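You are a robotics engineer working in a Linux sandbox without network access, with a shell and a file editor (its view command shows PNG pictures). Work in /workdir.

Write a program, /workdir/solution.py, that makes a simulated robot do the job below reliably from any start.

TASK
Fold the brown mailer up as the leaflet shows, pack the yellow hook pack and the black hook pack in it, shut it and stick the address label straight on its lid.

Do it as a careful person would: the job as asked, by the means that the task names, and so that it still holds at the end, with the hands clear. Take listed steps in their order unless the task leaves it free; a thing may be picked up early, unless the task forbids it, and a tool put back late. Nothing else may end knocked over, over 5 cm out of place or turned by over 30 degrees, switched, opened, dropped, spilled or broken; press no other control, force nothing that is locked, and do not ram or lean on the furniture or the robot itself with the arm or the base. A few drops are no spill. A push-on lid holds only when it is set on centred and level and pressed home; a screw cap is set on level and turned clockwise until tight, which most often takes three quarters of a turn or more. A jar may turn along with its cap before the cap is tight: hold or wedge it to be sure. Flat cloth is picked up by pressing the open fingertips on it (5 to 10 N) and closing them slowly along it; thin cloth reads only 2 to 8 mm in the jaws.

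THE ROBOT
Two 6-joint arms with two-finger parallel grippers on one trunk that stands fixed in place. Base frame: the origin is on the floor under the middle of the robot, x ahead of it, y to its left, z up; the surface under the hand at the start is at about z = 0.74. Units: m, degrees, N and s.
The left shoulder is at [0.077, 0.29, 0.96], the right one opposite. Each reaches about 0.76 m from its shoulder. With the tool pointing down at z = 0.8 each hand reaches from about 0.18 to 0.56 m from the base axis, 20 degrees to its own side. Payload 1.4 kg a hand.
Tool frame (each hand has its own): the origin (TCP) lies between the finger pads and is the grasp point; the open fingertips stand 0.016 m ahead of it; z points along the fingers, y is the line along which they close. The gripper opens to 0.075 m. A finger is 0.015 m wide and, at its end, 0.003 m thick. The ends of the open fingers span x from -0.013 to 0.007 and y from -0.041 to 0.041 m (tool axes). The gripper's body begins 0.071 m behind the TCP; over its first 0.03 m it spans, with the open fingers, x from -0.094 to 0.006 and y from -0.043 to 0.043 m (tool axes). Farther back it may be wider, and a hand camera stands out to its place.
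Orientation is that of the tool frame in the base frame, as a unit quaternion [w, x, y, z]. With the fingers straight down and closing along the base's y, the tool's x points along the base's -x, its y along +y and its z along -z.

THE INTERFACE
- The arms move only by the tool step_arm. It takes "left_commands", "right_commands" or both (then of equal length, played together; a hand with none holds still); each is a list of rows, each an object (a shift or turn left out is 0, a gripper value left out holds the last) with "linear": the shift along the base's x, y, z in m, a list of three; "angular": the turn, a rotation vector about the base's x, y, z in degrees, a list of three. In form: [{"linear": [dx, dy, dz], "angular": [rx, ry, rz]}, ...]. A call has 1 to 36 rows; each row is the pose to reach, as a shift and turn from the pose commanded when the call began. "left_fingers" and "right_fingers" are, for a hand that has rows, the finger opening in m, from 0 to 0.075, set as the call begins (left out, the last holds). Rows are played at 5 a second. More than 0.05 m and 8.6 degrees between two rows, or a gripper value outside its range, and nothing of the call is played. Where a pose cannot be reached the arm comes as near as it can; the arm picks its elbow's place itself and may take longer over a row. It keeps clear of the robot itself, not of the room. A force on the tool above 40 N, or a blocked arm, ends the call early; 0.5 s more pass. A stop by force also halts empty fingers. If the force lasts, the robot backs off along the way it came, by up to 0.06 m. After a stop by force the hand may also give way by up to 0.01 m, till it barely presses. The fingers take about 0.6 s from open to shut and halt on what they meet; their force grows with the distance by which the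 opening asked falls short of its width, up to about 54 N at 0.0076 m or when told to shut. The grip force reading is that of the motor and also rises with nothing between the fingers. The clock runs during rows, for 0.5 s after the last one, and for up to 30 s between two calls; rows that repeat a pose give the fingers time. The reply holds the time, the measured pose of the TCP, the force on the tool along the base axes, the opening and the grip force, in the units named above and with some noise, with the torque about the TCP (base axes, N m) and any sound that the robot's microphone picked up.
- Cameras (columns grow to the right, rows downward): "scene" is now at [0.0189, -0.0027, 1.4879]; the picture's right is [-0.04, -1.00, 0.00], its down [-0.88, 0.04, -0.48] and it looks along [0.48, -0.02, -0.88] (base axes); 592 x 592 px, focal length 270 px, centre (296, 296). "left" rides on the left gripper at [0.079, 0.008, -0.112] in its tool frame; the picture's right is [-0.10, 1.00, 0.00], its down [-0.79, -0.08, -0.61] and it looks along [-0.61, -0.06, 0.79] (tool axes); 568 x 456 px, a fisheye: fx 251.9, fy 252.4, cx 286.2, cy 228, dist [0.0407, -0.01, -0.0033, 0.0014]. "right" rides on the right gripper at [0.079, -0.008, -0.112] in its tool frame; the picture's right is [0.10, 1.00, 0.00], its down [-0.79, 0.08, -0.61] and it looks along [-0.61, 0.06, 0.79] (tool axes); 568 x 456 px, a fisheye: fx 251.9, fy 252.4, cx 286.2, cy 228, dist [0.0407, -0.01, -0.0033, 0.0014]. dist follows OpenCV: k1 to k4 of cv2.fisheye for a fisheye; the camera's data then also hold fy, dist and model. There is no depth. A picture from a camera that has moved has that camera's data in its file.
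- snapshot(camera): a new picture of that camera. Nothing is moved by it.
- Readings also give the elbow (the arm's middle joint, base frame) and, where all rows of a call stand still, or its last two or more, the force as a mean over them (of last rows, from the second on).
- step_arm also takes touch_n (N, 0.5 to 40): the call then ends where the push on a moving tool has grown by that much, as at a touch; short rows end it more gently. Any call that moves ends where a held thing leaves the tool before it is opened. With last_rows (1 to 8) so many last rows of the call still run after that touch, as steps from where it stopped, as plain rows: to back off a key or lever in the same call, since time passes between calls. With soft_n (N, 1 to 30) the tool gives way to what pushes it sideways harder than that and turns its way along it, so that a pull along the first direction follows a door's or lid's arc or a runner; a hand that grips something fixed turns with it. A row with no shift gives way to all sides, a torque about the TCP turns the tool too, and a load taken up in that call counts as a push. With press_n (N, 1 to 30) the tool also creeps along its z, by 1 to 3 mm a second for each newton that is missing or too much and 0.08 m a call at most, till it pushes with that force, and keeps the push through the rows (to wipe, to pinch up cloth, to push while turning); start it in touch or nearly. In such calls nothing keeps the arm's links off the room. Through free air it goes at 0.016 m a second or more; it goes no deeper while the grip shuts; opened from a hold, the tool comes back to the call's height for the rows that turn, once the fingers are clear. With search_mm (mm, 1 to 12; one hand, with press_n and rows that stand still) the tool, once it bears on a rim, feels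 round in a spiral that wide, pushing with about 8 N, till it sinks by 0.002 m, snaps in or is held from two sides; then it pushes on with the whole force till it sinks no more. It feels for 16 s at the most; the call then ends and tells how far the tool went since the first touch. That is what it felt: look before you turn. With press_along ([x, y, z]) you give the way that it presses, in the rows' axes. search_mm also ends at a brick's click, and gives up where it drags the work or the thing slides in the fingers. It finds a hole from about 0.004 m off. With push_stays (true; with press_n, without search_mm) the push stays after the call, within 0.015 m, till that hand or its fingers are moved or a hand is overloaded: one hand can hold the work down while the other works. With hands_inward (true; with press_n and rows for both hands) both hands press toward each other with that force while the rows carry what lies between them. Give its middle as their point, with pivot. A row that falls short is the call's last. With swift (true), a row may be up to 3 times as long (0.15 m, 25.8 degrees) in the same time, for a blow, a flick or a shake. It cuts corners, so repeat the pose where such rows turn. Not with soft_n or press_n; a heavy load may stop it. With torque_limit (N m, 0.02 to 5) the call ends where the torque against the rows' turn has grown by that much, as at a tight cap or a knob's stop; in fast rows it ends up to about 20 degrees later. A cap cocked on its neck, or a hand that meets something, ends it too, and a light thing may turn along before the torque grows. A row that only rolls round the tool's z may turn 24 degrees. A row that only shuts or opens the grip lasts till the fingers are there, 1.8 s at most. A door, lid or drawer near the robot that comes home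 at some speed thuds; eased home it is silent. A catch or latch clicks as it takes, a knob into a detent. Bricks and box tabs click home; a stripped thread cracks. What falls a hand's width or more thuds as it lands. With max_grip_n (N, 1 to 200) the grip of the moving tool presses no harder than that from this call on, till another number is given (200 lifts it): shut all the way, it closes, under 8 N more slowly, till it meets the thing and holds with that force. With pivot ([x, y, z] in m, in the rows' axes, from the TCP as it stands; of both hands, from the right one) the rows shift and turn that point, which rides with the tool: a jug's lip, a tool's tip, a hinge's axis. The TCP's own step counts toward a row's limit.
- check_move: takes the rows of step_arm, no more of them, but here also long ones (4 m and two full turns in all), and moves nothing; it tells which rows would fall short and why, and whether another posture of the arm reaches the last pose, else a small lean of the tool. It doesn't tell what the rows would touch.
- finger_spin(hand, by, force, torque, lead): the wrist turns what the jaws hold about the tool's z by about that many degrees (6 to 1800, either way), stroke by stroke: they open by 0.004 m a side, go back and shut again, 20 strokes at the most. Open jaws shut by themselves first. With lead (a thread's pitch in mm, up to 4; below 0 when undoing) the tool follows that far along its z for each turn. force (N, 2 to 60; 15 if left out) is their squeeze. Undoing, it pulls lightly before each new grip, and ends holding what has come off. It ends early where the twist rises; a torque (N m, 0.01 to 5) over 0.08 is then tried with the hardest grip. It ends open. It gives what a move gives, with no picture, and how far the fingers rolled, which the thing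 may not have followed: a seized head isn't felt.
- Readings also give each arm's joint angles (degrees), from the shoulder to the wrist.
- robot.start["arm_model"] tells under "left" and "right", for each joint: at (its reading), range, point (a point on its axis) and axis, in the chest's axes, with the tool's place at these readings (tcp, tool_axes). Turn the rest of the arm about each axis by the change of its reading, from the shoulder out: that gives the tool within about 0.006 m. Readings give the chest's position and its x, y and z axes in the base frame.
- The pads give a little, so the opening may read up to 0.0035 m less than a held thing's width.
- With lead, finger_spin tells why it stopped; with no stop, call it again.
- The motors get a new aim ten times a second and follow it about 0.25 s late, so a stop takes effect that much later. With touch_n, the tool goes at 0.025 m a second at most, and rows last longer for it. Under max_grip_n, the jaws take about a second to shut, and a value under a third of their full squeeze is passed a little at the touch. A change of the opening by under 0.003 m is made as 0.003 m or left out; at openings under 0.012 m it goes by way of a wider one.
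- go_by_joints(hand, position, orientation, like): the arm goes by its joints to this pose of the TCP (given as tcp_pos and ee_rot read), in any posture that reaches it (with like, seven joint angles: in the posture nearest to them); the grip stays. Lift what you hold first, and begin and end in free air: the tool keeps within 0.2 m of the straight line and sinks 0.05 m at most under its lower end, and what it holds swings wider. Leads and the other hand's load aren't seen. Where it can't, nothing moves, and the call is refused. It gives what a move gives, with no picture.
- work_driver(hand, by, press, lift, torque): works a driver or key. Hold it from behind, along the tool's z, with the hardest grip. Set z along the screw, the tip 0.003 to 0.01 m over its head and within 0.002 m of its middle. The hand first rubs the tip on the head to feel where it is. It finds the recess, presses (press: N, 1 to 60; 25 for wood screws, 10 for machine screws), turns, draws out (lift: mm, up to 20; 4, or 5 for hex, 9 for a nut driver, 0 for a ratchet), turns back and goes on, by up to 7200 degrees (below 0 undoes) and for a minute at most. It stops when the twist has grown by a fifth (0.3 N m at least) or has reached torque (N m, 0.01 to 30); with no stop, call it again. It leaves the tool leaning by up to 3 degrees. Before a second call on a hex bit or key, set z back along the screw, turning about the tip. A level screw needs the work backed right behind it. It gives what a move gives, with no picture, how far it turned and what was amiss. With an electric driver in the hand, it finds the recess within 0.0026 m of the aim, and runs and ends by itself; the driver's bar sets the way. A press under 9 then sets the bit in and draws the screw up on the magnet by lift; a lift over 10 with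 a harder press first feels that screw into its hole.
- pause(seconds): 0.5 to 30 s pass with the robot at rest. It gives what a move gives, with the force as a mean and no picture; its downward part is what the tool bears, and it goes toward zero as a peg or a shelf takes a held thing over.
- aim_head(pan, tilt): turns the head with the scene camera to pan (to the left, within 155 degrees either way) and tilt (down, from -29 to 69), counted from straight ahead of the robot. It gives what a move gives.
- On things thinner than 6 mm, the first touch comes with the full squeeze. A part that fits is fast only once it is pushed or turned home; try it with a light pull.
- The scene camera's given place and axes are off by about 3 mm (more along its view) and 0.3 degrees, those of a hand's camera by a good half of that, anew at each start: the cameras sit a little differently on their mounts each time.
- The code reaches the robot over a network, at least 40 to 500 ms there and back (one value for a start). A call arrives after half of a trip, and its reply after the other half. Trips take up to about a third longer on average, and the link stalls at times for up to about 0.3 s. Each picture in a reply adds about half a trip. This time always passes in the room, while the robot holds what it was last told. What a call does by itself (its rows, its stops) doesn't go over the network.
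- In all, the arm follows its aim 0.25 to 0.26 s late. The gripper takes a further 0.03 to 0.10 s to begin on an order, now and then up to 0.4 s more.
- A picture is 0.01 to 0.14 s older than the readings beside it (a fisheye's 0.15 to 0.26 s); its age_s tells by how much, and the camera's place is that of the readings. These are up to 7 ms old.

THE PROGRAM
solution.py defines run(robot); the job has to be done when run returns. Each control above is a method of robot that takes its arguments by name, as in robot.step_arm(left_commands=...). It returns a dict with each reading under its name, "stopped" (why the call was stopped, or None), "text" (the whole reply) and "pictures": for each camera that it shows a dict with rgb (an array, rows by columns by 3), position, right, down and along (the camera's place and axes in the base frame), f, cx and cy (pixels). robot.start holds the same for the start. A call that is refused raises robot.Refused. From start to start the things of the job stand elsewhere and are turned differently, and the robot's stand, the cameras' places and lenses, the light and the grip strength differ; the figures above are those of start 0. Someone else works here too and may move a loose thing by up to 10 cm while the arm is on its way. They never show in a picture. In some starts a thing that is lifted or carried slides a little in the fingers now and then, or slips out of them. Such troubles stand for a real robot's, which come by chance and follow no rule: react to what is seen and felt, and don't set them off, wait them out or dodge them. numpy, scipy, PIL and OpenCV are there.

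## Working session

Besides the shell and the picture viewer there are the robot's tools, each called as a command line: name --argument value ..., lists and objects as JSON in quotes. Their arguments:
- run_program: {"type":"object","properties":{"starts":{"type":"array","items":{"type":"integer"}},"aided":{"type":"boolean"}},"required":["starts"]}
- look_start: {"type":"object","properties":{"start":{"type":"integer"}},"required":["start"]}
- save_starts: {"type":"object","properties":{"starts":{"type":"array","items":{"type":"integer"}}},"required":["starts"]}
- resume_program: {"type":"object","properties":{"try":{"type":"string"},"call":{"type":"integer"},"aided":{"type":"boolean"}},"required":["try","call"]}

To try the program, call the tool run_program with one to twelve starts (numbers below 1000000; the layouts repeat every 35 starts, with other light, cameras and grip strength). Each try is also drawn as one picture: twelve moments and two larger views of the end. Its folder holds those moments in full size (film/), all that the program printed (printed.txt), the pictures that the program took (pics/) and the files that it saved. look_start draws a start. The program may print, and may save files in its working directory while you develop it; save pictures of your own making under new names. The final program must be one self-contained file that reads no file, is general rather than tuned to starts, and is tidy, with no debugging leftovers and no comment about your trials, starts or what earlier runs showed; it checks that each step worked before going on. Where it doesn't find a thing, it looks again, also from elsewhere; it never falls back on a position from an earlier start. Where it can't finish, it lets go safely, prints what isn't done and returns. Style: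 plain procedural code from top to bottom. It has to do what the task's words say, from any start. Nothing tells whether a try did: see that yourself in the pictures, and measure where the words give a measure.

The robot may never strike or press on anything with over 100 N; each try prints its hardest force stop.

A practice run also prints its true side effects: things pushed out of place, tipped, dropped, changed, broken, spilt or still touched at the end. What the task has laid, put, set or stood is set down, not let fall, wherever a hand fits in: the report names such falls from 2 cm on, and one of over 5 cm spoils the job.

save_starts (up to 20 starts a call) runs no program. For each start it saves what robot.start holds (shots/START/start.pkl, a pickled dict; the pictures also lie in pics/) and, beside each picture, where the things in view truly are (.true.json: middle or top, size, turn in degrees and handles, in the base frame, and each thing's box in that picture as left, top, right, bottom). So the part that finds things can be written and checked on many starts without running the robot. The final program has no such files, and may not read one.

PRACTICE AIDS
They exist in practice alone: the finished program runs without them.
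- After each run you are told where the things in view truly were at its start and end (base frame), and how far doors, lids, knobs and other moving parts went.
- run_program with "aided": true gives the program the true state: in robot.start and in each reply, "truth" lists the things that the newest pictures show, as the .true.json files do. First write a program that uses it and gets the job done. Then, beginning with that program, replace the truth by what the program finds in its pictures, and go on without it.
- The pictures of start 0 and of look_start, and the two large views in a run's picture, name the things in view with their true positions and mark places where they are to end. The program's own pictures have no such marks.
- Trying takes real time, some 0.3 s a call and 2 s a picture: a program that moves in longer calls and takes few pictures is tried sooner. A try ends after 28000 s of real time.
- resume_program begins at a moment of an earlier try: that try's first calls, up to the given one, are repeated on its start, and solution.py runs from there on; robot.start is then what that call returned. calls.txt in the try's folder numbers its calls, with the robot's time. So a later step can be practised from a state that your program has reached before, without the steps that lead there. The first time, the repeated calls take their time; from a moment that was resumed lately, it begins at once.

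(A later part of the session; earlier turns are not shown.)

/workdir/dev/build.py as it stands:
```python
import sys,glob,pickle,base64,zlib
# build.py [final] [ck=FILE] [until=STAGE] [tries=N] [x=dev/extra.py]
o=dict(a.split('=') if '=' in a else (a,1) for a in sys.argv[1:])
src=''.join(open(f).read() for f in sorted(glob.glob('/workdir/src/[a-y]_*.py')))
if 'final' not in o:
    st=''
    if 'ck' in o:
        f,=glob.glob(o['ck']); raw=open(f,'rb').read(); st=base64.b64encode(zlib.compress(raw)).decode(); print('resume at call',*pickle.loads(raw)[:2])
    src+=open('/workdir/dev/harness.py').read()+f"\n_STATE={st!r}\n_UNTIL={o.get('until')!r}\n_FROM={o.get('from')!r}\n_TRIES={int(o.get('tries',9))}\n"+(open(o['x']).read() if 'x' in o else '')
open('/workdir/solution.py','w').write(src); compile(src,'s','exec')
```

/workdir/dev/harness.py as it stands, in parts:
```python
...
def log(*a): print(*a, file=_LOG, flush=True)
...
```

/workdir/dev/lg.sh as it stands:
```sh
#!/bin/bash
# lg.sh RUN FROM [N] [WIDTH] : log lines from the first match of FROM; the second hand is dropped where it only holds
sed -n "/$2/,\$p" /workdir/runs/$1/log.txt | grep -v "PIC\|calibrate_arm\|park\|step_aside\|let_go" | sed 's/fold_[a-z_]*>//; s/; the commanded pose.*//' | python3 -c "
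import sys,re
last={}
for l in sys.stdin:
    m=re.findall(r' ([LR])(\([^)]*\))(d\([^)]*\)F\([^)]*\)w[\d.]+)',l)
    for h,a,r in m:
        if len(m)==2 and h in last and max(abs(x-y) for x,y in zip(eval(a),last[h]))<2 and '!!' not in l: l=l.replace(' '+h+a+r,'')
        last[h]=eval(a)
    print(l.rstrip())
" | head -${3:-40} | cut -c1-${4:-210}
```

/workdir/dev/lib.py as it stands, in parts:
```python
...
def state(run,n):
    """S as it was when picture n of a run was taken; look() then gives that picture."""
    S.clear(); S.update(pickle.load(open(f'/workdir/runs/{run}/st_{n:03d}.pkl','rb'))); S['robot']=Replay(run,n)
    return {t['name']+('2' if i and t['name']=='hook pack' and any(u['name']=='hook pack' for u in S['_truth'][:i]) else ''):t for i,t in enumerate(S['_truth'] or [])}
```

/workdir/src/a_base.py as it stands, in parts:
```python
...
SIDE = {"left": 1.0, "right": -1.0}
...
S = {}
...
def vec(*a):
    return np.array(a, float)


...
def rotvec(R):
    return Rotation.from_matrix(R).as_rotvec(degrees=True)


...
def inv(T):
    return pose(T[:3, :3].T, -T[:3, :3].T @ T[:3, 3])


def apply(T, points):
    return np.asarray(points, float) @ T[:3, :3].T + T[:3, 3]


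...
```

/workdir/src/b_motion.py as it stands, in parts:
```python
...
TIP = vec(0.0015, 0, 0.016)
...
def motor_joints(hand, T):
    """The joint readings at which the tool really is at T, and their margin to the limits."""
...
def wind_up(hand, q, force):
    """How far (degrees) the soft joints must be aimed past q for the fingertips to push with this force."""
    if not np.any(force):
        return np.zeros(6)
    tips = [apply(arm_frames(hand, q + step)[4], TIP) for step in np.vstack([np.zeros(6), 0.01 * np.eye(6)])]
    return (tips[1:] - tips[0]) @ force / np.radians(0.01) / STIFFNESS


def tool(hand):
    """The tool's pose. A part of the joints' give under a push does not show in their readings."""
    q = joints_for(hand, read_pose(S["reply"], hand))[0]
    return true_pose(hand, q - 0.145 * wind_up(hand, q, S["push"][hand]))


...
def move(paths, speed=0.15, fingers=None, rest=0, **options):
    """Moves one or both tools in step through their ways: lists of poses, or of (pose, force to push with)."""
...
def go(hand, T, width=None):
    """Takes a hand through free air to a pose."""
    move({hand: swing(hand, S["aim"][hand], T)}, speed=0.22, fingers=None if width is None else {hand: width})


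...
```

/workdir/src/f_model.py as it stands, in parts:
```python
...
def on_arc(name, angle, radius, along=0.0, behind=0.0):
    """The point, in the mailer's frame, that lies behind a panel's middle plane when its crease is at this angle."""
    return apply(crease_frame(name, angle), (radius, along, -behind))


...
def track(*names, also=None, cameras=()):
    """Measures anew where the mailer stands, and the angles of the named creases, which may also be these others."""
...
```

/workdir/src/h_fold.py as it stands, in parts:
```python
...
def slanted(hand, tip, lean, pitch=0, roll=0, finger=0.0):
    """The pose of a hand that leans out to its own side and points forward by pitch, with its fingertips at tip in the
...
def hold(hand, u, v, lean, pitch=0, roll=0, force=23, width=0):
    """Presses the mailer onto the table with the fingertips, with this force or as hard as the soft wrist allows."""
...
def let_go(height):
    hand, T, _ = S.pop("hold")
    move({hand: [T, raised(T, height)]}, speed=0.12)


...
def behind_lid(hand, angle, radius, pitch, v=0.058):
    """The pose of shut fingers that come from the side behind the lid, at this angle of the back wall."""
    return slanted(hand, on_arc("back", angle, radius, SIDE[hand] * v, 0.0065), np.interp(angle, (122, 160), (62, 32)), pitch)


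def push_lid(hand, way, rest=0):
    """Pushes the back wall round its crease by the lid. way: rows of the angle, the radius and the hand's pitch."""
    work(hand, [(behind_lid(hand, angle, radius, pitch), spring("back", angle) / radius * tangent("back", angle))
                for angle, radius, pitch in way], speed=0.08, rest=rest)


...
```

```bash
cd /workdir && cat dev/harness.py dev/lib.py dev/plans.py; cat src/c_camera.py | sed -n 1,181p
```

```text
import pickle as _pk, base64 as _b64, zlib as _zl, traceback as _tb, time as _time
np.set_printoptions(precision=1, suppress=True, linewidth=200)
_LOG = open('log.txt', 'w')
def log(*a): print(*a, file=_LOG, flush=True)
SHORT = {'front wall': 'F', 'back wall': 'B', 'lid': 'Lid', 'tuck flap': 'T', 'left front ear': 'lfe', 'right front ear': 'rfe', 'left back ear': 'lbe', 'right back ear': 'rbe',
         'left outer wall': 'lo', 'left wall top': 'lt', 'left inner wall': 'li', 'right outer wall': 'ro', 'right wall top': 'rt', 'right inner wall': 'ri', 'left lid wing': 'lw', 'right lid wing': 'rw'}
LONG={'F':'front','B':'back','Lid':'lid','T':'flap',**{a[0]+k:f'{a} {n}' for a in HANDS for k,n in dict(fe='front ear',be='back ear',o='outer',t='top',i='inner',w='wing').items()}}
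def truth():
    d = {'packs': []}
    for t in S['robot'].last or []:
        if t['name'] == 'brown mailer': d['box'] = t
        elif t['name'][13:] in SHORT: d[SHORT[t['name'][13:]]] = t['now']
        elif t['name'] == 'address label': d['label'] = t
        elif t['name'] == 'hook pack': d['packs'].append(t)
    return d
def true_box():
    b = truth().get('box'); return b and on_table(b['centre'][0], b['centre'][1], b['yaw'] + 90)
def angles_text():
    d = truth(); return ' '.join(f"{k}={d[k]:.0f}" for k in SHORT.values() if k in d and abs(d[k]) > 0.6)
def box_text():
    B = true_box()
    if B is None or 'box' not in S: return ''
    E = inv(S['box']) @ B
    return 'box%+.0f,%+.0f,%+.0f' % (E[0, 3] * 1000, E[1, 3] * 1000, yaw_of(E)) + (' t%s' % truth()['box']['tilt'] if truth()['box']['tilt'] else '')
def stack():
    skip = ('g', 'play', 'move', 'work', 'run', 'keep_trying', '<module>', 'stack', 'wrapped', '_run', '<listcomp>', '<lambda>', 'look')
    fr = [f for f in _tb.extract_stack() if f.filename == stack.__code__.co_filename and f.name not in skip]
    return '>'.join(f.name for f in fr[-2:])
class _Count:
    def __init__(s, r, n): s._r = r; s.n = n; s.start = r.start; s.Refused = r.Refused; s.last = r.start.get('truth'); s.t = 0; s.was = {}
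    def __getattr__(s, k):
        f = getattr(s._r, k)
        def g(*a, **kw):
            out = f(*a, **kw); s.n += 1
            s.last = out.get('truth'); s.t = out.get('time', s.t)
            line = f'{s.n} {stack()}'
            if k == 'snapshot':
                line += ' PIC ' + kw['camera']; _pk.dump(_state(), open(f'st_{s.n:03d}.pkl', 'wb'))
            elif k == 'step_arm' and 'box' in S:
                old = S['reply']; S['reply'] = out
                for h in HANDS:
                    if h + '_commands' in kw:
                        tip, aim = apply(inv(S['box']) @ tool(h), TIP) * 1000, apply(inv(S['box']) @ S['aim'][h], TIP) * 1000
                        F = S['box'][:3, :3].T @ out[h + '_ft_force']
                        line += ' %s(%.0f,%.0f,%.0f)' % (h[0].upper(), *aim) + 'd(%.0f,%.0f,%.0f)' % tuple(tip - aim) + 'F(%.0f,%.0f,%.0f)' % tuple(F) + 'w%.1f' % (out[h + '_gripper_width'] * 1000)
                S['reply'] = old
                d = truth(); ch = [f"{k}={d[k]:.0f}" for k in SHORT.values() if k in d and abs(d[k] - s.was.get(k, 0)) > 2]
                s.was.update({c.split('=')[0]: float(c.split('=')[1]) for c in ch})
                line += ' | ' + ' '.join(ch) + ' ' + box_text()
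            extra = [l for l in out.get('text', '').split('\n') if any(w in l for w in ('stopped', 'reach', 'leant', 'sound', 'click', 'heard', 'clear', 'left the', 'thud', 'slid'))]
            if extra and k != 'check_move': line += ' !! ' + ' | '.join(extra)[:200]
            log(line)
            return out
        return g
def _state():
    d = {k: v for k, v in S.items() if k != 'robot'}
    d['reply'] = {k: v for k, v in d['reply'].items() if k != 'pictures'}
    d['_truth'] = S['robot'].last
    return d
def checkpoint(name):
    _pk.dump((S['robot'].n, name, _state()), open(f"ck_{S['robot'].n:03d}_{name}.pkl", 'wb'))
_begin, _keep, _track = begin, keep_trying, track
_SKIP = []
def begin(robot):
    if _STATE:
        n, name, d = _pk.loads(_zl.decompress(_b64.b64decode(_STATE))); S.update(d); S['robot'] = _Count(robot, n); _SKIP.append(name); S['robot'].last = d['_truth']
    else: _begin(_Count(robot, 0))
class _Stop(BaseException): pass
def keep_trying(step, *args):
    name = '_'.join((step.__name__,) + args)
    if _SKIP and name != (_FROM or _SKIP[0]): return
    _SKIP.clear()
    if name == _UNTIL: checkpoint(name); raise _Stop
    checkpoint(name); log('=====', name, 't=%.0f' % S['robot'].t, angles_text())
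    def wrapped(*a):
        try: return step(*a)
        except Exception as e:
            log('FAILED', repr(e), angles_text()); print(f"[{S['robot'].n}] {name}", angles_text()); wrapped.n += 1
            if wrapped.n >= _TRIES or not isinstance(e, (Failed, S['robot'].Refused)): print(repr(e) if isinstance(e, Failed) else _tb.format_exc()[-700:]); look('scene'); raise _Stop
            raise
    wrapped.n = 0
    return _keep(wrapped, *args)
def track(*names, **kw):
    out = _track(*names, **kw); d = truth()
    log('   track %.2f' % out, box_text(), *['%s %.0f/%.0f' % (n, S['angles'][n], d.get([k for k in LONG if LONG[k] == n][0], -999)) for n in names], 'at', S['box'][:2, 3] * 1000, '%.0f' % yaw_of(S['box']))
    return out
_run = run
def run(robot):
    try: _run(robot)
    except _Stop: pass
    log('===== end t=%.0f cpu=%.0f' % (S['robot'].t, _time.process_time()), angles_text()); print('calls', S['robot'].n, 't=%.0f' % S['robot'].t, angles_text())
import sys,glob,pickle,time,json
exec(''.join(open(f).read() for f in sorted(glob.glob('/workdir/src/[a-y]_*.py'))))
np.set_printoptions(precision=1, suppress=True, linewidth=200)
def load(f):
    p=json.load(open(f[:-4]+'.json')); p['rgb']=cv2.imread(f)[:,:,::-1].copy(); return p
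class Fake:
    def __init__(s,n): s.start=pickle.load(open(f'/workdir/shots/{n}/start.pkl','rb')); s.pic=s.start['pictures']
    def snapshot(s,camera): return {'pictures':s.pic}
def fake(n):
    S.clear(); r=Fake(n); begin(r); balance_scene_camera(); S['table']=on_table(0.5,0.15,0); S['table size']=vec(.4,.65); S['angles']={n:0. for n in PANELS}; return r
def montage(ims,n,w=None,out='/workdir/dev/m.png'):
    ims=[np.clip(i,0,255).astype(np.uint8)[:,:,::-1] for i in ims]
    if w: ims=[cv2.resize(i,(w,w*ims[0].shape[0]//ims[0].shape[1]),interpolation=cv2.INTER_AREA) for i in ims]
    while len(ims)%n: ims.append(np.zeros_like(ims[0]))
    cv2.imwrite(out,np.vstack([np.hstack(ims[i:i+n]) for i in range(0,len(ims),n)]))
def overlay(picture,solids,centre,radius,text=''):
    rgb,pixels=gaze(picture,centre,radius); im=(255*(np.clip(rgb,0,255)/255)**0.7).astype(np.uint8).copy()
    m=silhouette(solids,pixels,rgb.shape[:2]); im[(cv2.dilate(m,np.ones((3,3)))-m)>0]=(255,0,0)
    cv2.putText(im,text,(4,16),0,0.5,(255,255,0),1); return im
def box_solids():
    pl=placings(); return [apply(S['box']@pl[n],c) for n,(_,_,c) in PANELS.items()]

class Replay:
    def __init__(s,run,n):
        s.run=run; k=sorted(glob.glob(f'/workdir/runs/{run}/st_*.pkl')).index(f'/workdir/runs/{run}/st_{n:03d}.pkl')
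        num=lambda f:int(f.split('/')[-1].split('_')[0]); L=sorted(glob.glob(f'/workdir/runs/{run}/pics/*.png'),key=num); s.f=L[len(L)-len(glob.glob(f'/workdir/runs/{run}/st_*.pkl')):][k]
    def snapshot(s,camera): return {'pictures':{camera:load(s.f)}}
def state(run,n):
    """S as it was when picture n of a run was taken; look() then gives that picture."""
    S.clear(); S.update(pickle.load(open(f'/workdir/runs/{run}/st_{n:03d}.pkl','rb'))); S['robot']=Replay(run,n)
    return {t['name']+('2' if i and t['name']=='hook pack' and any(u['name']=='hook pack' for u in S['_truth'][:i]) else ''):t for i,t in enumerate(S['_truth'] or [])}
exec(open('/workdir/dev/lib.py').read())
import sys
ims=[]
for k in [int(a) for a in sys.argv[1:]]:
    st=pickle.load(open(f'/workdir/shots/{k}/start.pkl','rb')); p=dict(st['pictures']['scene']); p['pose']=camera_pose(p); p['smooth']=p['rgb'].astype(np.float32)
    xs=np.arange(0.95,0.0,-0.004); ys=np.arange(0.75,-0.55,-0.004)
    im=plan_view(p,pose(p=(0,0,TABLE)),xs,ys)[...,::-1].clip(0,255).astype(np.uint8).copy()
    for x in(0.2,0.4,0.6,0.8): cv2.line(im,(0,int((0.95-x)/0.004)),(12,int((0.95-x)/0.004)),(0,0,255))
    cv2.drawMarker(im,(int(0.75/0.004),int(0.55/0.004)),(0,0,255),0,10)
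    cv2.putText(im,str(k),(15,18),0,0.6,(0,0,255),2); ims.append(im)
n=5
while len(ims)%n: ims.append(ims[0]*0)
cv2.imwrite('/workdir/dev/m.png',np.vstack([np.hstack(ims[i:i+n]) for i in range(0,len(ims),n)]))


# ---------------------------------------------------------------- cameras

def camera_pose(picture):
    u, _, vt = np.linalg.svd(np.stack([picture["right"], picture["down"], picture["along"]], 1))
    return pose(u @ vt, picture["position"])


def developed(raw, camera):
    """A picture with the camera's calibrated pose under "pose" and its colours, freed of their cast, under "colour"."""
    picture = dict(raw, pose=camera_pose(raw))
    if camera == "scene":
        picture["pose"] = picture["pose"] @ S["head error"]
    else:
        picture["joints"] = joints_for(camera, picture["pose"] @ inv(S["mount"][camera]))[0]
        picture["pose"] = true_pose(camera, picture["joints"]) @ S["mount"][camera]
    picture["colour"] = cv2.GaussianBlur(raw["rgb"].astype(np.float32), (0, 0), 0.7) * S["gain"][camera]
    return picture


def look(camera):
    return developed(S["robot"].snapshot(camera=camera)["pictures"][camera], camera)


def without_arms(picture, reply):
    """The scene picture with the robot's arms blacked out."""
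    colour = picture["colour"].copy()
    for hand in HANDS:
        for centre, radius in zip(*arm_balls(hand, read_joints(reply, hand))):
            depth = apply(inv(picture["pose"]), centre)[2]
            if depth > 0.1:
                cv2.circle(colour, [int(c) for c in project(picture, centre)], int(1.15 * radius * picture["f"] / depth), 0, -1)
    return dict(picture, colour=colour)


def is_seen(rgb):
    return cv2.erode((rgb.sum(-1) > 1).astype(np.float32), np.ones((5, 5)))


def project(picture, points, camera=None):
    c = apply(inv(picture["pose"] if camera is None else camera), points)
    if "dist" not in picture:
        return c[..., :2] / np.maximum(c[..., 2:], 1e-3) * picture["f"] + [picture["cx"], picture["cy"]]
    r = np.hypot(c[..., 0], c[..., 1]) + 1e-12
    angle = np.arctan2(r, c[..., 2])
    scale = angle * np.polyval(list(picture["dist"][::-1]) + [1], angle * angle) / r
    return c[..., :2] * scale[..., None] * [picture["f"], picture["fy"]] + [picture["cx"], picture["cy"]]


def sample(image, uv):
    uv = np.asarray(uv, np.float32)
    return cv2.remap(image, uv[..., 0], uv[..., 1], cv2.INTER_LINEAR)


def plan_view(picture, frame, xs, ys):
    """The picture as seen square onto the plane z = 0 of a frame; rows run along xs, columns along ys."""
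    grid = np.stack(np.broadcast_arrays(xs[:, None], ys[None, :], 0.0), -1)
    return sample(picture["colour"], project(picture, apply(frame, grid)))


def redness(rgb):
    """Above 0 on card, well below 0 on the table top, about 0 on the robot."""
    return (rgb[..., 0] - rgb[..., 1]) / (rgb.sum(-1) + 30)


def warmth(rgb):
    return (rgb[..., 0] - rgb[..., 2]) / (rgb.sum(-1) + 30)


def ramp(value, start, end):
    return np.clip((value - start) / (end - start), 0, 1)


def is_table(rgb):
    return np.minimum(ramp(redness(rgb), -0.025, -0.065), ramp(warmth(rgb), -0.01, -0.05))


def is_yellow(rgb):
    return ramp((np.minimum(rgb[..., 0], rgb[..., 1]) - rgb[..., 2]) / (rgb.sum(-1) + 30), 0.135, 0.175)


def is_card(rgb):
    return ramp(warmth(rgb), 0.025, 0.065) * (1 - is_yellow(rgb))


def card_vote(rgb):
    return is_card(rgb) - 0.85 * is_table(rgb) - 0.15 * (1 - is_card(rgb))


def balance_scene_camera():
    """Finds the scene camera's colour cast from the robot's grey base plate."""
    plate = plan_view(look("scene"), pose(p=(0, 0, PLATE[1])), np.linspace(0.06, 0.14, 9), np.linspace(-0.2, 0.2, 41))
    grey = np.mean(plate[plate.sum(-1) < 1.2 * np.median(plate.sum(-1))], 0)
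    gain = S["gain"]["scene"] / grey
    S["gain"]["scene"] = gain / gain.mean()


def table_colour(picture):
    """The colour of the table top around the blank."""
    rgb = plan_view(picture, S["box"], np.arange(-0.1, 0.28, 0.005), np.arange(-0.22, 0.22, 0.005))
    top = rgb[(redness(rgb) < -0.06) & (warmth(rgb) < -0.03)]
    require(len(top) > 100, "the table top is not in sight")
    return np.median(top, 0)


def balance_hand_camera(hand):
    """Makes a hand's camera see the table top in the colour that the scene camera sees."""
    gain = S["gain"][hand] * S["table colour"] / table_colour(look(hand))
    S["gain"][hand] = gain / gain.mean()


# ---------------------------------------------------------------- finding shapes in pictures

def search_outline(picture, vote_of, outline, height, yaws, cell):
    """Seeks a flat shape that lies at a height above the table. Gives its pose and how well it fits, up to 1."""
    xs, ys = [np.arange(-size - 0.02, size + 0.02, cell) for size in S["table size"]]
    rgb = plan_view(picture, raised(S["table"], height), xs, ys)
    half = int(np.linalg.norm(outline, axis=1).max() / cell) + 5
    vote = np.pad(vote_of(rgb) * is_seen(rgb), half).astype(np.float32)
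    best, best_pose = -np.inf, None
    for yaw in yaws:
        shape = np.zeros((2 * half + 1, 2 * half + 1), np.uint8)
        corners = (outline @ rz(yaw)[:2, :2].T)[:, ::-1] / cell + half
        cv2.fillPoly(shape, [np.round(corners * 16).astype(np.int32)], 1, shift=4)
        rim = cv2.dilate(shape, np.ones((9, 9), np.uint8)) - shape
        weights = (shape / shape.sum() - rim / rim.sum()).astype(np.float32) / 2
        _, score, _, (j, i) = cv2.minMaxLoc(cv2.matchTemplate(vote, weights, cv2.TM_CCORR))
        if score > best:
            best, best_pose = score, S["table"] @ pose(rz(yaw), (xs[i], ys[j], 0))
    return best_pose, best


def gaze(picture, centre, radius, size=400):
    """The part of a picture around a point, as a pinhole camera sees it, and the function that projects into it."""
    eye = picture["pose"][:3, 3]
    frame = pose(facing(centre - eye, picture["pose"][:3, 0]), eye)
    f = size / 2 * max(0.7, np.linalg.norm(centre - eye) / radius)
    steps = (np.arange(size) - size / 2) / f
    rays = np.stack(np.broadcast_arrays(steps[None, :], steps[:, None], 1.0), -1)

    def pixels(points):
        c = (points - eye) @ frame[:3, :3]
        return c[:, :2] / np.maximum(c[:, 2:], 0.01) * f + size / 2

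    return sample(picture["colour"], project(picture, apply(frame, rays))), pixels


def silhouette(solids, pixels, shape):
    mask = np.zeros(shape, np.uint8)
    for corners in solids:
        cv2.fillConvexPoly(mask, cv2.convexHull(np.round(pixels(corners) * 16).astype(np.int32)), 1, shift=4)
    return mask


def fit_solids(pictures, vote_of, centre, radius, solids_of, spread, starts=(0,)):
    """Finds the numbers x, each about within its spread of one of the starts, at which the convex solids solids_of(x)
    cover most votes. Also gives how well they then agree with the pictures, from -1 to 1."""
    views = [((vote_of(rgb) * is_seen(rgb)).astype(np.float32), pixels) for rgb, pixels in (gaze(p, centre, radius) for p in pictures)]

    def loss(y, start):
        solids, total = solids_of(start + y * spread), 4 * y @ y
        for vote, pixels in views:
            mask = silhouette(solids, pixels, vote.shape)
            total -= cv2.mean(vote, mask)[0] * cv2.countNonZero(mask)
        return total

    def fit(start):
        y = np.zeros(len(spread))
        for step in (1, -0.6, 0.25):
            y = minimize(loss, y, (start,), "Nelder-Mead", options=dict(
                initial_simplex=y + step * np.vstack([0 * y, np.eye(len(y))]), xatol=0.02, fatol=3, maxfev=60 * len(y))).x
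        return loss(y, start), start + y * spread

    x, agreement = min(map(fit, starts), key=lambda found: found[0])[1], []
    for vote, pixels in views:
        mask = silhouette(solids_of(x), pixels, vote.shape)
        inner, outer = cv2.erode(mask, np.ones((15, 15))), cv2.dilate(mask, np.ones((15, 15)))
        clear = np.where(np.abs(vote) > 0.5, np.sign(vote), 0) * (outer - inner) * (2.0 * mask - 1)
        agreement.append(clear.sum() / (np.abs(clear).sum() + 50))
    return x, np.mean(agreement)
```

```bash
cd /workdir && ls runs/094_start2 runs/094_start2/pics | head -60; dev/lg.sh 094_start2 "raise_back_wall" 30 230 | grep -v "^time\|^left_\|^right_"
```

```text
runs/094_start2:
calls.txt
ck_000_survey.pkl
ck_005_fold_front_wall.pkl
ck_077_fold_back_wall.pkl
film
film.png
log.txt
pics
printed.txt
solution.py
st_002.pkl
st_003.pkl
st_005.pkl
st_007.pkl
st_008.pkl
st_010.pkl
st_012.pkl
st_015.pkl
st_016.pkl
st_018.pkl
st_020.pkl
st_026.pkl
st_028.pkl
st_030.pkl
st_032.pkl
st_034.pkl
st_036.pkl
st_039.pkl
st_041.pkl
st_043.pkl
st_045.pkl
st_047.pkl
st_049.pkl
st_068.pkl
st_077.pkl
st_091.pkl
st_098.pkl
st_103.pkl
st_106.pkl

runs/094_start2/pics:
000_left.json
000_left.png
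000_right.json
000_right.png
000_scene.json
000_scene.png
002_scene.json
002_scene.png
003_scene.json
003_scene.png
005_scene.json
005_scene.png
008_left.json
008_left.png
009_left.json
009_left.png
011_left.json
011_left.png
100 raise_back_wall>hold R(-12,-140,3)d(2,4,6)F(-0,-0,22)w69.9 |  box-2,-2,-0
101 raise_back_wall>go L(131,150,41)d(0,0,-2)F(-6,-2,2)w0.0 |  box-2,-2,-0
102 raise_back_wall>push_lid L(21,58,71)d(1,3,-6)F(5,2,-2)w0.0 | B=91 box-34,+5,+12
   track 0.64 box-4,-1,-0 at [326.6  27.6] 10
104 raise_back_wall>push_lid L(-15,58,23)d(20,2,28)F(4,0,-1)w0.0 R(-13,-148,3)d(7,3,7)F(-1,0,18)w69.9 | B=112 box-32,+5,+10 !! left hand out of reach, approached as far as the arm can: row 8 (row 8: the arm would meet the robot's 
105 raise_back_wall>push_lid L(-15,58,23)d(20,2,28)F(4,2,0)w0.0 R(-13,-148,3)d(6,2,7)F(-1,2,20)w69.9 |  box-33,+5,+10 !! left hand out of reach, approached as far as the arm can: row 1 (row 1: the arm would meet the robot's body; 
FAILED Failed('a move was cut short: the pose is out of reach') B=112 rfe=26 rbe=-1 lw=12 rw=-1
===== end t=254 cpu=10 B=112 rfe=26 rbe=-1 lw=12 rw=-1
```

```bash
cd /workdir && cat > dev/t_hold.py <<'E'
exec(open('/workdir/dev/lib.py').read())
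import subprocess
for k in (2,3,5,7,9):
    run=f'094_start{k}'; L=open(f'runs/{run}/log.txt').read().split('\n')
    i=[j for j,l in enumerate(L) if 'raise_back_wall>push_lid' in l][0]; n=int(L[i].split()[0])+1
    state(run,n); h,T,f=S['hold']; U=tool(h)
    tips=[apply(inv(S['box'])@U,TIP+vec(0,y,0))*1000 for y in(-0.035,0.035)]
    q=motor_joints(h,T)[0]
    print(k,'force %.1f'%f,tips,'rot',S['box'][:3,:3].T@rotvec(U[:3,:3]@T[:3,:3].T),'q',q,'wind',wind_up(h,q,vec(0,0,-f)),S['reply'][h+'_torque'],L[i][-28:])
E
python3 dev/t_hold.py
```

```text
2 force 17.0 [array([  27.6, -137.3,   10.1]), array([ -42.3, -134.2,    9.3])] rot [ 1.4 -0.7 -2.5] q [ 15.3  28.3 135.5   0.   45.6 -66.5] wind [ 0.   4.3  2.5  5.4 10.7 -0.1] [0.2, 0.32, 0.11] 7)w69.9 | B=91 box-34,+5,+12
3 force 17.0 [array([  23.5, -136.9,   10.7]), array([ -46.5, -135.7,    9.9])] rot [ 1.4 -0.7 -1. ] q [ 26.3  30.1 132.6  -9.1  48.8 -49.7] wind [ 0.   4.8  3.   8.9  9.6 -0.2] [0.15, 0.1, 0.38]  rbe=-3 ro=3 box-17,+2,+5 t4
5 force 17.0 [array([  24.8, -135.5,   12.1]), array([ -45.2, -134.1,   11.8])] rot [ 1.6 -0.2 -1.1] q [ 28.9  31.3 131.8  -9.1  53.5 -49.3] wind [ 0.   4.9  3.   9.   8.3 -0.1] [0.26, 0.26, 0.26] 17)w69.8 | B=96 box-19,+3,+6
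7 force 17.0 [array([  23.1, -136.7,   10.2]), array([ -46.9, -135. ,    9.8])] rot [ 1.4 -0.4 -1.4] q [ 11.2  28.5 134.7   2.4  47.6 -69.2] wind [ 0.   4.2  2.4  4.9 10.1 -0. ] [0.3, 0.27, 0.29] 8)w69.6 | B=108 box-12,-1,+4
9 force 17.0 [array([  26.3, -134.6,   12.4]), array([ -43.6, -132.8,   11.9])] rot [ 2.3 -0.4 -1.5] q [ 13.   32.3 128.    3.9  48.  -68.6] wind [0.  4.7 2.7 5.5 9.9 0.1] [0.34, 0.09, 0.1]  rfe=34 ro=2 box-14,+0,+6 t2
```

```bash
cd /workdir && python3 - <<'E'
s=open('dev/build.py').read()
s=s.replace("raw=open(f,'rb').read(); st=","raw=open(f,'rb').read()\n        if '/st_' in f: raw=pickle.dumps((int(f[-7:-4]),o['from'],pickle.loads(raw)))\n        st=")
open('dev/build.py','w').write(s)
E
cat > dev/x1.py <<'E'
def fold_back_wall():
    track("back")
    for lean,v in ((45,-0.14),(38,-0.155),(30,-0.17)):
        hold("right", -0.012, v, lean, 0, 90, force=17, width=0.07); move({"right":[(S["hold"][1],(0,0,-17))]},rest=2)
        if lean>30: let_go(0.03)
    hand="left"; start = min(S["angles"]["back"] - 12, 60)
    go("left", behind_lid("left", start, 0.084, 20, 0.15), 0)
    for w in [(start, 0.084, 20), (70, 0.082, 8), (90, 0.08, 0), (105, 0.08, 0), (122, 0.078, 5)]: push_lid("left",[w],1)
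    raise _Stop
E
python3 dev/build.py ck=runs/094_start2/st_098.pkl from=fold_back_wall tries=1 x=dev/x1.py
```

```text
resume at call 98 fold_back_wall
```

resume_program --try "094_start2" --call 98 --aided true

```text
start 2: the program ran to its end; ended at 271 s after 18 calls; force stops 0; side effects: sample box right inner is still touched; sample box back is still touched; sample box right dust is still touched; picture: runs/095_start2/film.png
truly, at the start (base frame, m): brown mailer middle [0.365, 0.083, 0.741], turned -81.0 degrees; hook pack middle [0.601, 0.335, 0.749], turned 17.0 degrees; brown mailer inside top [0.369, 0.084, 0.743], turned -81.0 degrees; hook pack middle [0.483, 0.345, 0.749], turned -138.0 degrees; address label middle [0.52, -0.214, 0.815], turned -106.0 degrees; brown mailer right front ear middle [0.297, -0.039, 0.741], turned to -0.0 degrees (shut 90.0, open 0.0); brown mailer left inner wall middle [0.336, 0.267, 0.741], turned to 0.0 degrees (shut 90.0, open 0.0); brown mailer left wall top middle [0.341, 0.234, 0.741], turned to 0.0 degrees (shut 90.0, open 0.0); brown mailer front wall middle [0.279, 0.07, 0.741], turned to 0.0 degrees (shut 90.0, open 0.0); brown mailer right outer wall middle [0.383, -0.034, 0.741], turned to -0.0 degrees (shut 90.0, open 0.0); brown mailer left outer wall middle [0.347, 0.201, 0.741], turned to -0.0 degrees (shut 90.0, open 0.0); brown mailer right wall top middle [0.388, -0.068, 0.741], turned to 0.0 degrees (shut 90.0, open 0.0); brown mailer right inner wall middle [0.393, -0.101, 0.741], turned to 0.0 degrees (shut 90.0, open 0.0); brown mailer left back ear middle [0.433, 0.205, 0.741], turned to 0.0 degrees (shut 90.0, open 0.0); brown mailer left front ear middle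 [0.263, 0.179, 0.741], turned to -0.0 degrees (shut 90.0, open 0.0); brown mailer right back ear middle [0.466, -0.012, 0.741], turned to 0.0 degrees (shut 90.0, open 0.0)
truly, at the end (base frame, m): brown mailer middle [0.34, 0.021, 0.755], turned -87.0 degrees; hook pack middle [0.601, 0.335, 0.749], turned 17.0 degrees; brown mailer inside top [0.344, 0.021, 0.756], turned -87.0 degrees; hook pack middle [0.483, 0.345, 0.749], turned -138.0 degrees; address label middle [0.52, -0.214, 0.815], turned -106.0 degrees; brown mailer right inner wall middle [0.349, -0.164, 0.741], turned to 0.9 degrees (shut 90.0, open 0.0); brown mailer right wall top middle [0.347, -0.131, 0.742], turned to 2.6 degrees (shut 90.0, open 0.0); brown mailer left back ear middle [0.387, 0.13, 0.795], turned to 0.7 degrees (shut 90.0, open 0.0); brown mailer left lid wing middle [0.377, 0.109, 0.88], turned to 13.0 degrees (shut 90.0, open 0.0); brown mailer right outer wall middle [0.346, -0.097, 0.743], turned to 2.6 degrees (shut 90.0, open 0.0); brown mailer back wall middle [0.393, 0.02, 0.785], turned to 97.4 degrees (shut 90.0, open 0.0); brown mailer left outer wall middle [0.334, 0.139, 0.768], turned to 0.1 degrees (shut 90.0, open 0.0); brown mailer right front ear middle [0.279, -0.092, 0.772], turned to 24.7 degrees (shut 90.0, open 0.0); brown mailer right back ear middle [0.399, -0.089, 0.772], turned to -2.0 degrees (shut 90.0, open 0.0); brown mailer lid middle [0.386, 0.011, 0.87], turned to -4.5 degrees (shut 90.0, open 0.0); brown mailer left wall top middle [0.333, 0.173, 0.771], turned to 0.1 degrees (shut 90.0, open 0.0)
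truly, parts that move: brown mailer right front ear turns from 90 (shut) to 0 (open) degrees: -0 at the start, -0 to 48.2 on the way, 24.7 at the end; brown mailer left inner wall turns from 90 (shut) to 0 (open) degrees: 0 at the start, 0 to 0 on the way, -0 at the end; brown mailer left wall top turns from 90 (shut) to 0 (open) degrees: 0 at the start, 0 to 0.1 on the way, 0.1 at the end; brown mailer front wall turns from 90 (shut) to 0 (open) degrees: 0 at the start, 0 to 95.6 on the way, 51.2 at the end; brown mailer right outer wall turns from 90 (shut) to 0 (open) degrees: -0 at the start, -0 to 4.3 on the way, 2.6 at the end; brown mailer left outer wall turns from 90 (shut) to 0 (open) degrees: -0 at the start, -0 to 1.4 on the way, 0.1 at the end; brown mailer right wall top turns from 90 (shut) to 0 (open) degrees: 0 at the start, -0.3 to 3.2 on the way, 2.6 at the end; brown mailer right inner wall turns from 90 (shut) to 0 (open) degrees: 0 at the start, 0 to 2.9 on the way, 0.9 at the end
calls 116 t=271 B=97 Lid=-4 rfe=25 lbe=1 rbe=-2 ro=3 rt=3 ri=1 lw=13
```

```bash
cd /workdir && dev/lg.sh 095_start2 "=====" 30 200 | grep -v "^time\|^left_\|^right_"; ls runs/095_start2/film
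```

```text
===== fold_back_wall t=0 rfe=25 lo=1 ro=1 lw=13
   track 0.97 box-2,-1,-0 back 44/-999 at [357.   19.4] -2
100 hold>hop R(-12,-140,28)d(0,-0,-2)F(0,1,3)w69.9 | F=51 rfe=25 box-2,-1,-0
101 hold R(-12,-140,3)d(2,5,6)F(0,0,22)w69.9 | B=41 box-2,-1,-0
102 fold_back_wall R(-12,-140,3)d(2,5,6)F(0,-1,22)w69.9 |  box-2,-1,-0
104 hold>hop R(-12,-155,28)d(-3,-0,0)F(1,-1,2)w69.9 |  box-2,-1,-0
105 hold R(-12,-155,3)d(1,2,5)F(1,-1,24)w69.9 |  box-2,-1,-0
106 fold_back_wall R(-12,-155,3)d(1,2,5)F(-1,-3,24)w69.9 |  box-2,-1,-0
108 hold>hop R(-12,-170,28)d(0,-1,-0)F(0,0,2)w69.9 |  box-2,-1,-0
109 hold R(-12,-170,3)d(2,1,4)F(1,-1,22)w69.9 |  box-2,-1,-0
110 fold_back_wall R(-12,-170,3)d(2,1,4)F(2,-1,22)w69.9 |  box-2,-1,-0
111 go L(131,150,41)d(-2,0,-1)F(-5,-2,2)w0.0 | lw=13 box-2,-1,-0
112 push_lid L(131,58,41)d(1,4,1)F(2,2,-2)w0.0 | ro=4 box-1,-1,-0 t5
113 push_lid L(91,58,76)d(2,0,-3)F(4,0,-3)w0.0 | B=66 rt=3 ri=3 box-2,-2,-0 t8
114 push_lid L(63,58,82)d(1,2,-3)F(6,3,-2)w0.0 | B=86 box-6,-1,+2 t8
115 push_lid L(42,58,80)d(11,3,-1)F(5,2,-1)w0.0 | B=92 box-11,-1,+3 t8
116 push_lid L(21,58,71)d(18,7,-0)F(5,4,0)w0.0 | B=97 Lid=-4 ri=1 box-17,+1,+5 t6
===== end t=271 cpu=1 B=97 Lid=-4 rfe=25 lbe=1 rbe=-2 ro=3 rt=3 ri=1 lw=13
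00_0s.png
01_22s.png
02_48s.png
03_66s.png
04_84s.png
05_106s.png
06_132s.png
07_162s.png
08_193s.png
09_217s.png
10_236s.png
11_271s.png
```

```bash
cd /workdir && python3 -c "
import cv2
a=cv2.imread('runs/095_start2/film/11_271s.png'); print(a.shape); cv2.imwrite('dev/m.png',a)"; grep -l "raise_back_wall>push_lid" runs/*/log.txt | tail -8; for r in 094_start7 094_start9; do dev/lg.sh $r "raise_back_wall" 9 170 | grep -v "^time\|^left_\|^right_"; done
```

```text
(400, 640, 3)
runs/072_start0/log.txt
runs/075_start0/log.txt
runs/077_start0/log.txt
runs/094_start2/log.txt
runs/094_start3/log.txt
runs/094_start5/log.txt
runs/094_start7/log.txt
runs/094_start9/log.txt
105 raise_back_wall>hold R(-12,-140,3)d(0,4,7)F(-1,-2,24)w69.6 |  box+0,-4,-1
106 raise_back_wall>go L(131,150,41)d(-1,-0,0)F(-4,-2,2)w0.0 |  box+0,-4,-1
107 raise_back_wall>push_lid L(21,58,71)d(9,5,-5)F(5,2,-1)w0.0 | B=108 box-12,-1,+4
   track 0.61 box-4,-6,+0 at [368.7  -0.6] -0
109 raise_back_wall>push_lid L(-15,58,23)d(28,-6,18)F(1,4,10)w0.0 R(-14,-145,3)d(1,4,7)F(-4,-1,24)w69.8 | B=141 lbe=-7 rbe=-8 box-5,-5,+0
110 raise_back_wall>insist | B=145 lbe=-18 rbe=-18 box-5,-5,+0
111 raise_back_wall>insist | B=148 rfe=32 lbe=-26 rbe=-26 box-5,-5,+0
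112 raise_back_wall>leave_lid L(83,150,81)d(-1,1,-2)F(-3,-1,0)w0.0 | rfe=27 lbe=-10 rbe=-10 rw=2 box-14,-3,+3
   track 0.95 box-1,-6,+0 front 47/-999 back 78/-999 at [357.3   0.9] 5
100 raise_back_wall>hold R(-12,-140,3)d(1,5,8)F(-0,-0,23)w70.2 |  box+3,-1,+0
101 raise_back_wall>go L(131,150,41)d(-2,0,0)F(-7,-2,2)w0.0 |  box+3,-1,+0
102 raise_back_wall>push_lid L(21,58,71)d(14,12,-6)F(6,4,-3)w0.0 | B=94 Lid=-4 rfe=34 ro=2 box-14,+0,+6 t2
   track 0.62 box-1,-3,+1 t1 at [375.3   9.9] 2
104 raise_back_wall>push_lid L(-15,58,23)d(16,-19,23)F(0,1,9)w0.0 R(-13,-143,3)d(3,7,9)F(-3,0,22)w70.5 | B=136 lbe=-2 rbe=-2 rw=-7 box-8,-2,+4
105 raise_back_wall>insist | B=139 Lid=-8 lbe=-6 rbe=-6 rw=-10 box-8,-2,+4
106 raise_back_wall>insist | B=142 Lid=-11 lbe=-12 rbe=-12 rw=-13 box-8,-2,+4
107 raise_back_wall>leave_lid L(83,150,81)d(-1,1,-0)F(-5,-3,1)w0.0 | lbe=-1 rbe=-1 rw=-1 box-8,-2,+4
   track 0.90 box+5,-2,+1 front 51/-999 back 78/-999 at [360.9  13.2] 4
```

View /workdir/dev/m.png

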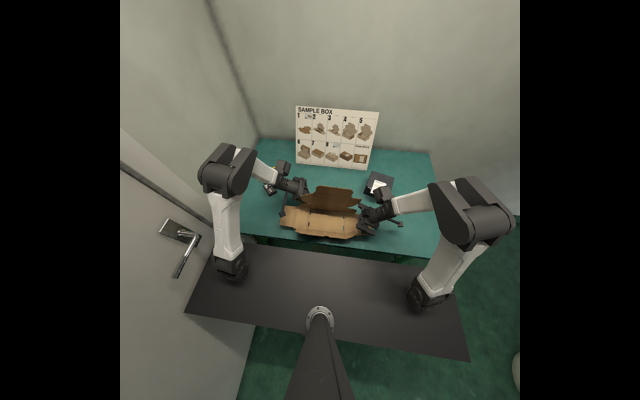

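```bash
cd /workdir && python3 - <<'E'
s=open('src/h_fold.py').read()
s=s.replace('''    return slanted(hand, on_arc("back", angle, radius, SIDE[hand] * v, 0.0065), np.interp(angle, (122, 160), (62, 32)), pitch)
''','''    lean, roll = (np.interp(angle, (122, 160), ends) for ends in ((62, 32), (0, 45)))
    return slanted(hand, on_arc("back", angle, radius, SIDE[hand] * v, 0.0065), lean, pitch, roll)
''')
s=s.replace('''    start = min(S["angles"]["back"] - 12, 60)
    hold("right", -0.012, -0.14, 45, 0, 90, force=17, width=0.07)
    go("left", behind_lid("left", start, 0.084, 20, 0.15), 0)
    push_lid("left", [(start, 0.084, 20), (70, 0.082, 8), (90, 0.08, 0), (105, 0.08, 0), (122, 0.078, 5)], 1)
''','''    start = np.clip(S["angles"]["back"] - 16, 25, 50)
    hold("right", -0.012, -0.172, 42, 0, 90, width=0.07)
    go("left", behind_lid("left", start, 0.11, 20, 0.15), 0)
    push_lid("left", [(start, 0.11, 20), (55, 0.095, 14), (70, 0.082, 8), (90, 0.075, 0), (105, 0.076, 0), (122, 0.078, 5)], 1)
''')
open('src/h_fold.py','w').write(s)
E
cat dev/slow.py; python3 dev/build.py ck=runs/094_start2/st_098.pkl from=fold_back_wall until=fold_side_left tries=1 x=dev/slow.py
```

```text
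_work = work
def work(hand, steps, **o):
    for i, st in enumerate(steps): _work(hand, [st], **(o if i == len(steps) - 1 else {**o, 'rest': 0}))
resume at call 98 fold_back_wall
```

resume_program --try "094_start2" --call 98 --aided true

```text
start 2: the program ran to its end; ended at 281 s after 25 calls; force stops 0; side effects: none; picture: runs/096_start2/film.png
truly, at the start (base frame, m): brown mailer middle [0.365, 0.083, 0.741], turned -81.0 degrees; hook pack middle [0.601, 0.335, 0.749], turned 17.0 degrees; brown mailer inside top [0.369, 0.084, 0.743], turned -81.0 degrees; hook pack middle [0.483, 0.345, 0.749], turned -138.0 degrees; address label middle [0.52, -0.214, 0.815], turned -106.0 degrees; brown mailer right front ear middle [0.297, -0.039, 0.741], turned to -0.0 degrees (shut 90.0, open 0.0); brown mailer left inner wall middle [0.336, 0.267, 0.741], turned to 0.0 degrees (shut 90.0, open 0.0); brown mailer left wall top middle [0.341, 0.234, 0.741], turned to 0.0 degrees (shut 90.0, open 0.0); brown mailer front wall middle [0.279, 0.07, 0.741], turned to 0.0 degrees (shut 90.0, open 0.0); brown mailer right outer wall middle [0.383, -0.034, 0.741], turned to -0.0 degrees (shut 90.0, open 0.0); brown mailer left outer wall middle [0.347, 0.201, 0.741], turned to -0.0 degrees (shut 90.0, open 0.0); brown mailer right wall top middle [0.388, -0.068, 0.741], turned to 0.0 degrees (shut 90.0, open 0.0); brown mailer right inner wall middle [0.393, -0.101, 0.741], turned to 0.0 degrees (shut 90.0, open 0.0); brown mailer left back ear middle [0.433, 0.205, 0.741], turned to 0.0 degrees (shut 90.0, open 0.0); brown mailer left front ear middle [0.263, 0.179, 0.741], turned to -0.0 degrees (shut 90.0, open 0.0); brown mailer right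 back ear middle [0.466, -0.012, 0.741], turned to 0.0 degrees (shut 90.0, open 0.0)
truly, at the end (base frame, m): brown mailer middle [0.343, 0.021, 0.742], turned -87.0 degrees; hook pack middle [0.601, 0.335, 0.749], turned 17.0 degrees; brown mailer inside top [0.347, 0.021, 0.743], turned -87.0 degrees; hook pack middle [0.483, 0.345, 0.749], turned -138.0 degrees; address label middle [0.52, -0.214, 0.815], turned -106.0 degrees; brown mailer left lid wing middle [0.4, 0.122, 0.858], turned to 12.9 degrees (shut 90.0, open 0.0); brown mailer right lid wing middle [0.413, -0.076, 0.858], turned to 1.4 degrees (shut 90.0, open 0.0); brown mailer right inner wall middle [0.352, -0.165, 0.742], turned to 0.1 degrees (shut 90.0, open 0.0); brown mailer left inner wall middle [0.335, 0.207, 0.742], turned to 0.0 degrees (shut 90.0, open 0.0); brown mailer right wall top middle [0.35, -0.132, 0.742], turned to -0.1 degrees (shut 90.0, open 0.0); brown mailer left wall top middle [0.336, 0.173, 0.742], turned to 0.1 degrees (shut 90.0, open 0.0); brown mailer left back ear middle [0.402, 0.133, 0.77], turned to -10.4 degrees (shut 90.0, open 0.0); brown mailer right front ear middle [0.281, -0.09, 0.771], turned to 24.7 degrees (shut 90.0, open 0.0); brown mailer right back ear middle [0.412, -0.086, 0.77], turned to -10.4 degrees (shut 90.0, open 0.0); brown mailer right outer wall middle [0.349, -0.098, 0.742], turned to 0.0 degrees (shut 90.0, open 0.0); brown mailer left outer wall middle [0.338, 0.14, 0.742], turned to 0.1 degrees (shut 90.0, open 0.0)
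truly, parts that move: brown mailer right front ear turns from 90 (shut) to 0 (open) degrees: -0 at the start, -0 to 24.7 on the way, 24.7 at the end; brown mailer left inner wall turns from 90 (shut) to 0 (open) degrees: 0 at the start, 0 to 0 on the way, 0 at the end; brown mailer left wall top turns from 90 (shut) to 0 (open) degrees: 0 at the start, 0 to 0.1 on the way, 0.1 at the end; brown mailer front wall turns from 90 (shut) to 0 (open) degrees: 0 at the start, 0 to 0 on the way, 0 at the end; brown mailer right outer wall turns from 90 (shut) to 0 (open) degrees: -0 at the start, -0 to 4.1 on the way, 0 at the end; brown mailer left outer wall turns from 90 (shut) to 0 (open) degrees: -0 at the start, -0 to 0.8 on the way, 0.1 at the end; brown mailer right wall top turns from 90 (shut) to 0 (open) degrees: 0 at the start, -0.4 to 2.1 on the way, -0.1 at the end; brown mailer right inner wall turns from 90 (shut) to 0 (open) degrees: 0 at the start, 0 to 1.5 on the way, 0.1 at the end
calls 123 t=281 rfe=25 lbe=-10 rbe=-10 lw=13 rw=1
```

```bash
cd /workdir && dev/lg.sh 096_start2 "=====" 30 200 | grep -v "^time\|^left_\|^right_"
```

```text
===== fold_back_wall t=0 rfe=25 lo=1 ro=1 lw=13
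99 hold>hop R(-12,-172,28)d(1,-1,-2)F(-1,2,2)w69.9 | rfe=25 box-3,-1,+0
100 raise_back_wall>hold R(-12,-172,3)d(-1,2,3)F(1,-0,29)w69.9 |  box-2,-1,+0
101 raise_back_wall>go L(155,150,51)d(-0,0,-1)F(-8,-3,2)w0.0 | lw=13 box-2,-1,+0
102 raise_back_wall>push_lid L(155,58,51)d(1,4,-1)F(8,3,-3)w0.0 | B=41 ro=4 lw=18 box-2,-1,+0 t5
103 raise_back_wall>push_lid L(116,58,76)d(2,1,-2)F(5,0,-2)w0.0 | B=60 rt=2 box-2,-1,+0 t6
104 raise_back_wall>push_lid L(91,58,76)d(-0,1,-1)F(4,0,-2)w0.0 | B=71 lw=21 box-2,-1,+0 t5
105 raise_back_wall>push_lid L(63,58,76)d(5,2,0)F(6,3,-2)w0.0 | B=89 lw=13 box-2,-1,+0 t5
106 raise_back_wall>push_lid L(43,58,77)d(7,3,-2)F(6,1,-3)w0.0 | B=105 box-2,-1,+0 t4
107 raise_back_wall>push_lid L(21,58,71)d(7,3,-5)F(4,1,-1)w0.0 | B=121 ro=-0 rt=-0 box-3,-1,+0
   track 0.92 box-2,-3,+0 at [356.9  21.3] -2
109 raise_back_wall>push_lid R(-11,-174,3)d(1,2,6)F(0,-2,26)w69.9 | B=124 box-2,-3,+0
110 raise_back_wall>push_lid L(4,58,59)d(2,-1,2)F(3,0,0)w0.0 | B=136 Lid=3 box-2,-3,+0
111 raise_back_wall>push_lid L(-6,58,45)d(16,-4,9)F(5,-0,2)w0.0 | lbe=-4 rbe=-4 box-2,-3,+0
112 raise_back_wall>push_lid L(-15,58,23)d(30,-12,20)F(3,1,8)w0.0 | B=141 lbe=-9 rbe=-9 box-2,-3,+0
113 raise_back_wall>insist | B=144 lbe=-17 rbe=-17 box-2,-3,+0
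114 raise_back_wall>insist | B=148 lbe=-26 rbe=-26 box-2,-3,+0
115 raise_back_wall>leave_lid L(-13,58,49)d(7,-2,1)F(-3,-0,2)w0.0 | B=138 lbe=-12 rbe=-12 box-14,-2,+4
116 raise_back_wall>leave_lid L(2,58,65)d(5,-1,1)F(0,0,3)w0.0 | B=123 box-14,-2,+4
117 raise_back_wall>leave_lid L(20,58,77)d(4,0,-0)F(-5,-2,2)w0.0 | B=108 box-14,-2,+4
118 raise_back_wall>leave_lid L(48,58,85)d(-0,0,-1)F(-4,-1,0)w0.0 | B=91 box-14,-2,+4
119 raise_back_wall>leave_lid L(83,58,81)d(-2,1,-1)F(-4,-2,1)w0.0 | B=85 box-14,-2,+4
120 raise_back_wall>leave_lid L(83,150,81)d(-2,-0,-0)F(-5,-2,1)w0.0 |  box-14,-2,+4
   track 0.93 box-2,-1,+0 front 47/-999 back 86/-999 at [344.6  22.5] 3
===== end t=281 cpu=1 rfe=25 lbe=-10 rbe=-10 lw=13 rw=1
```

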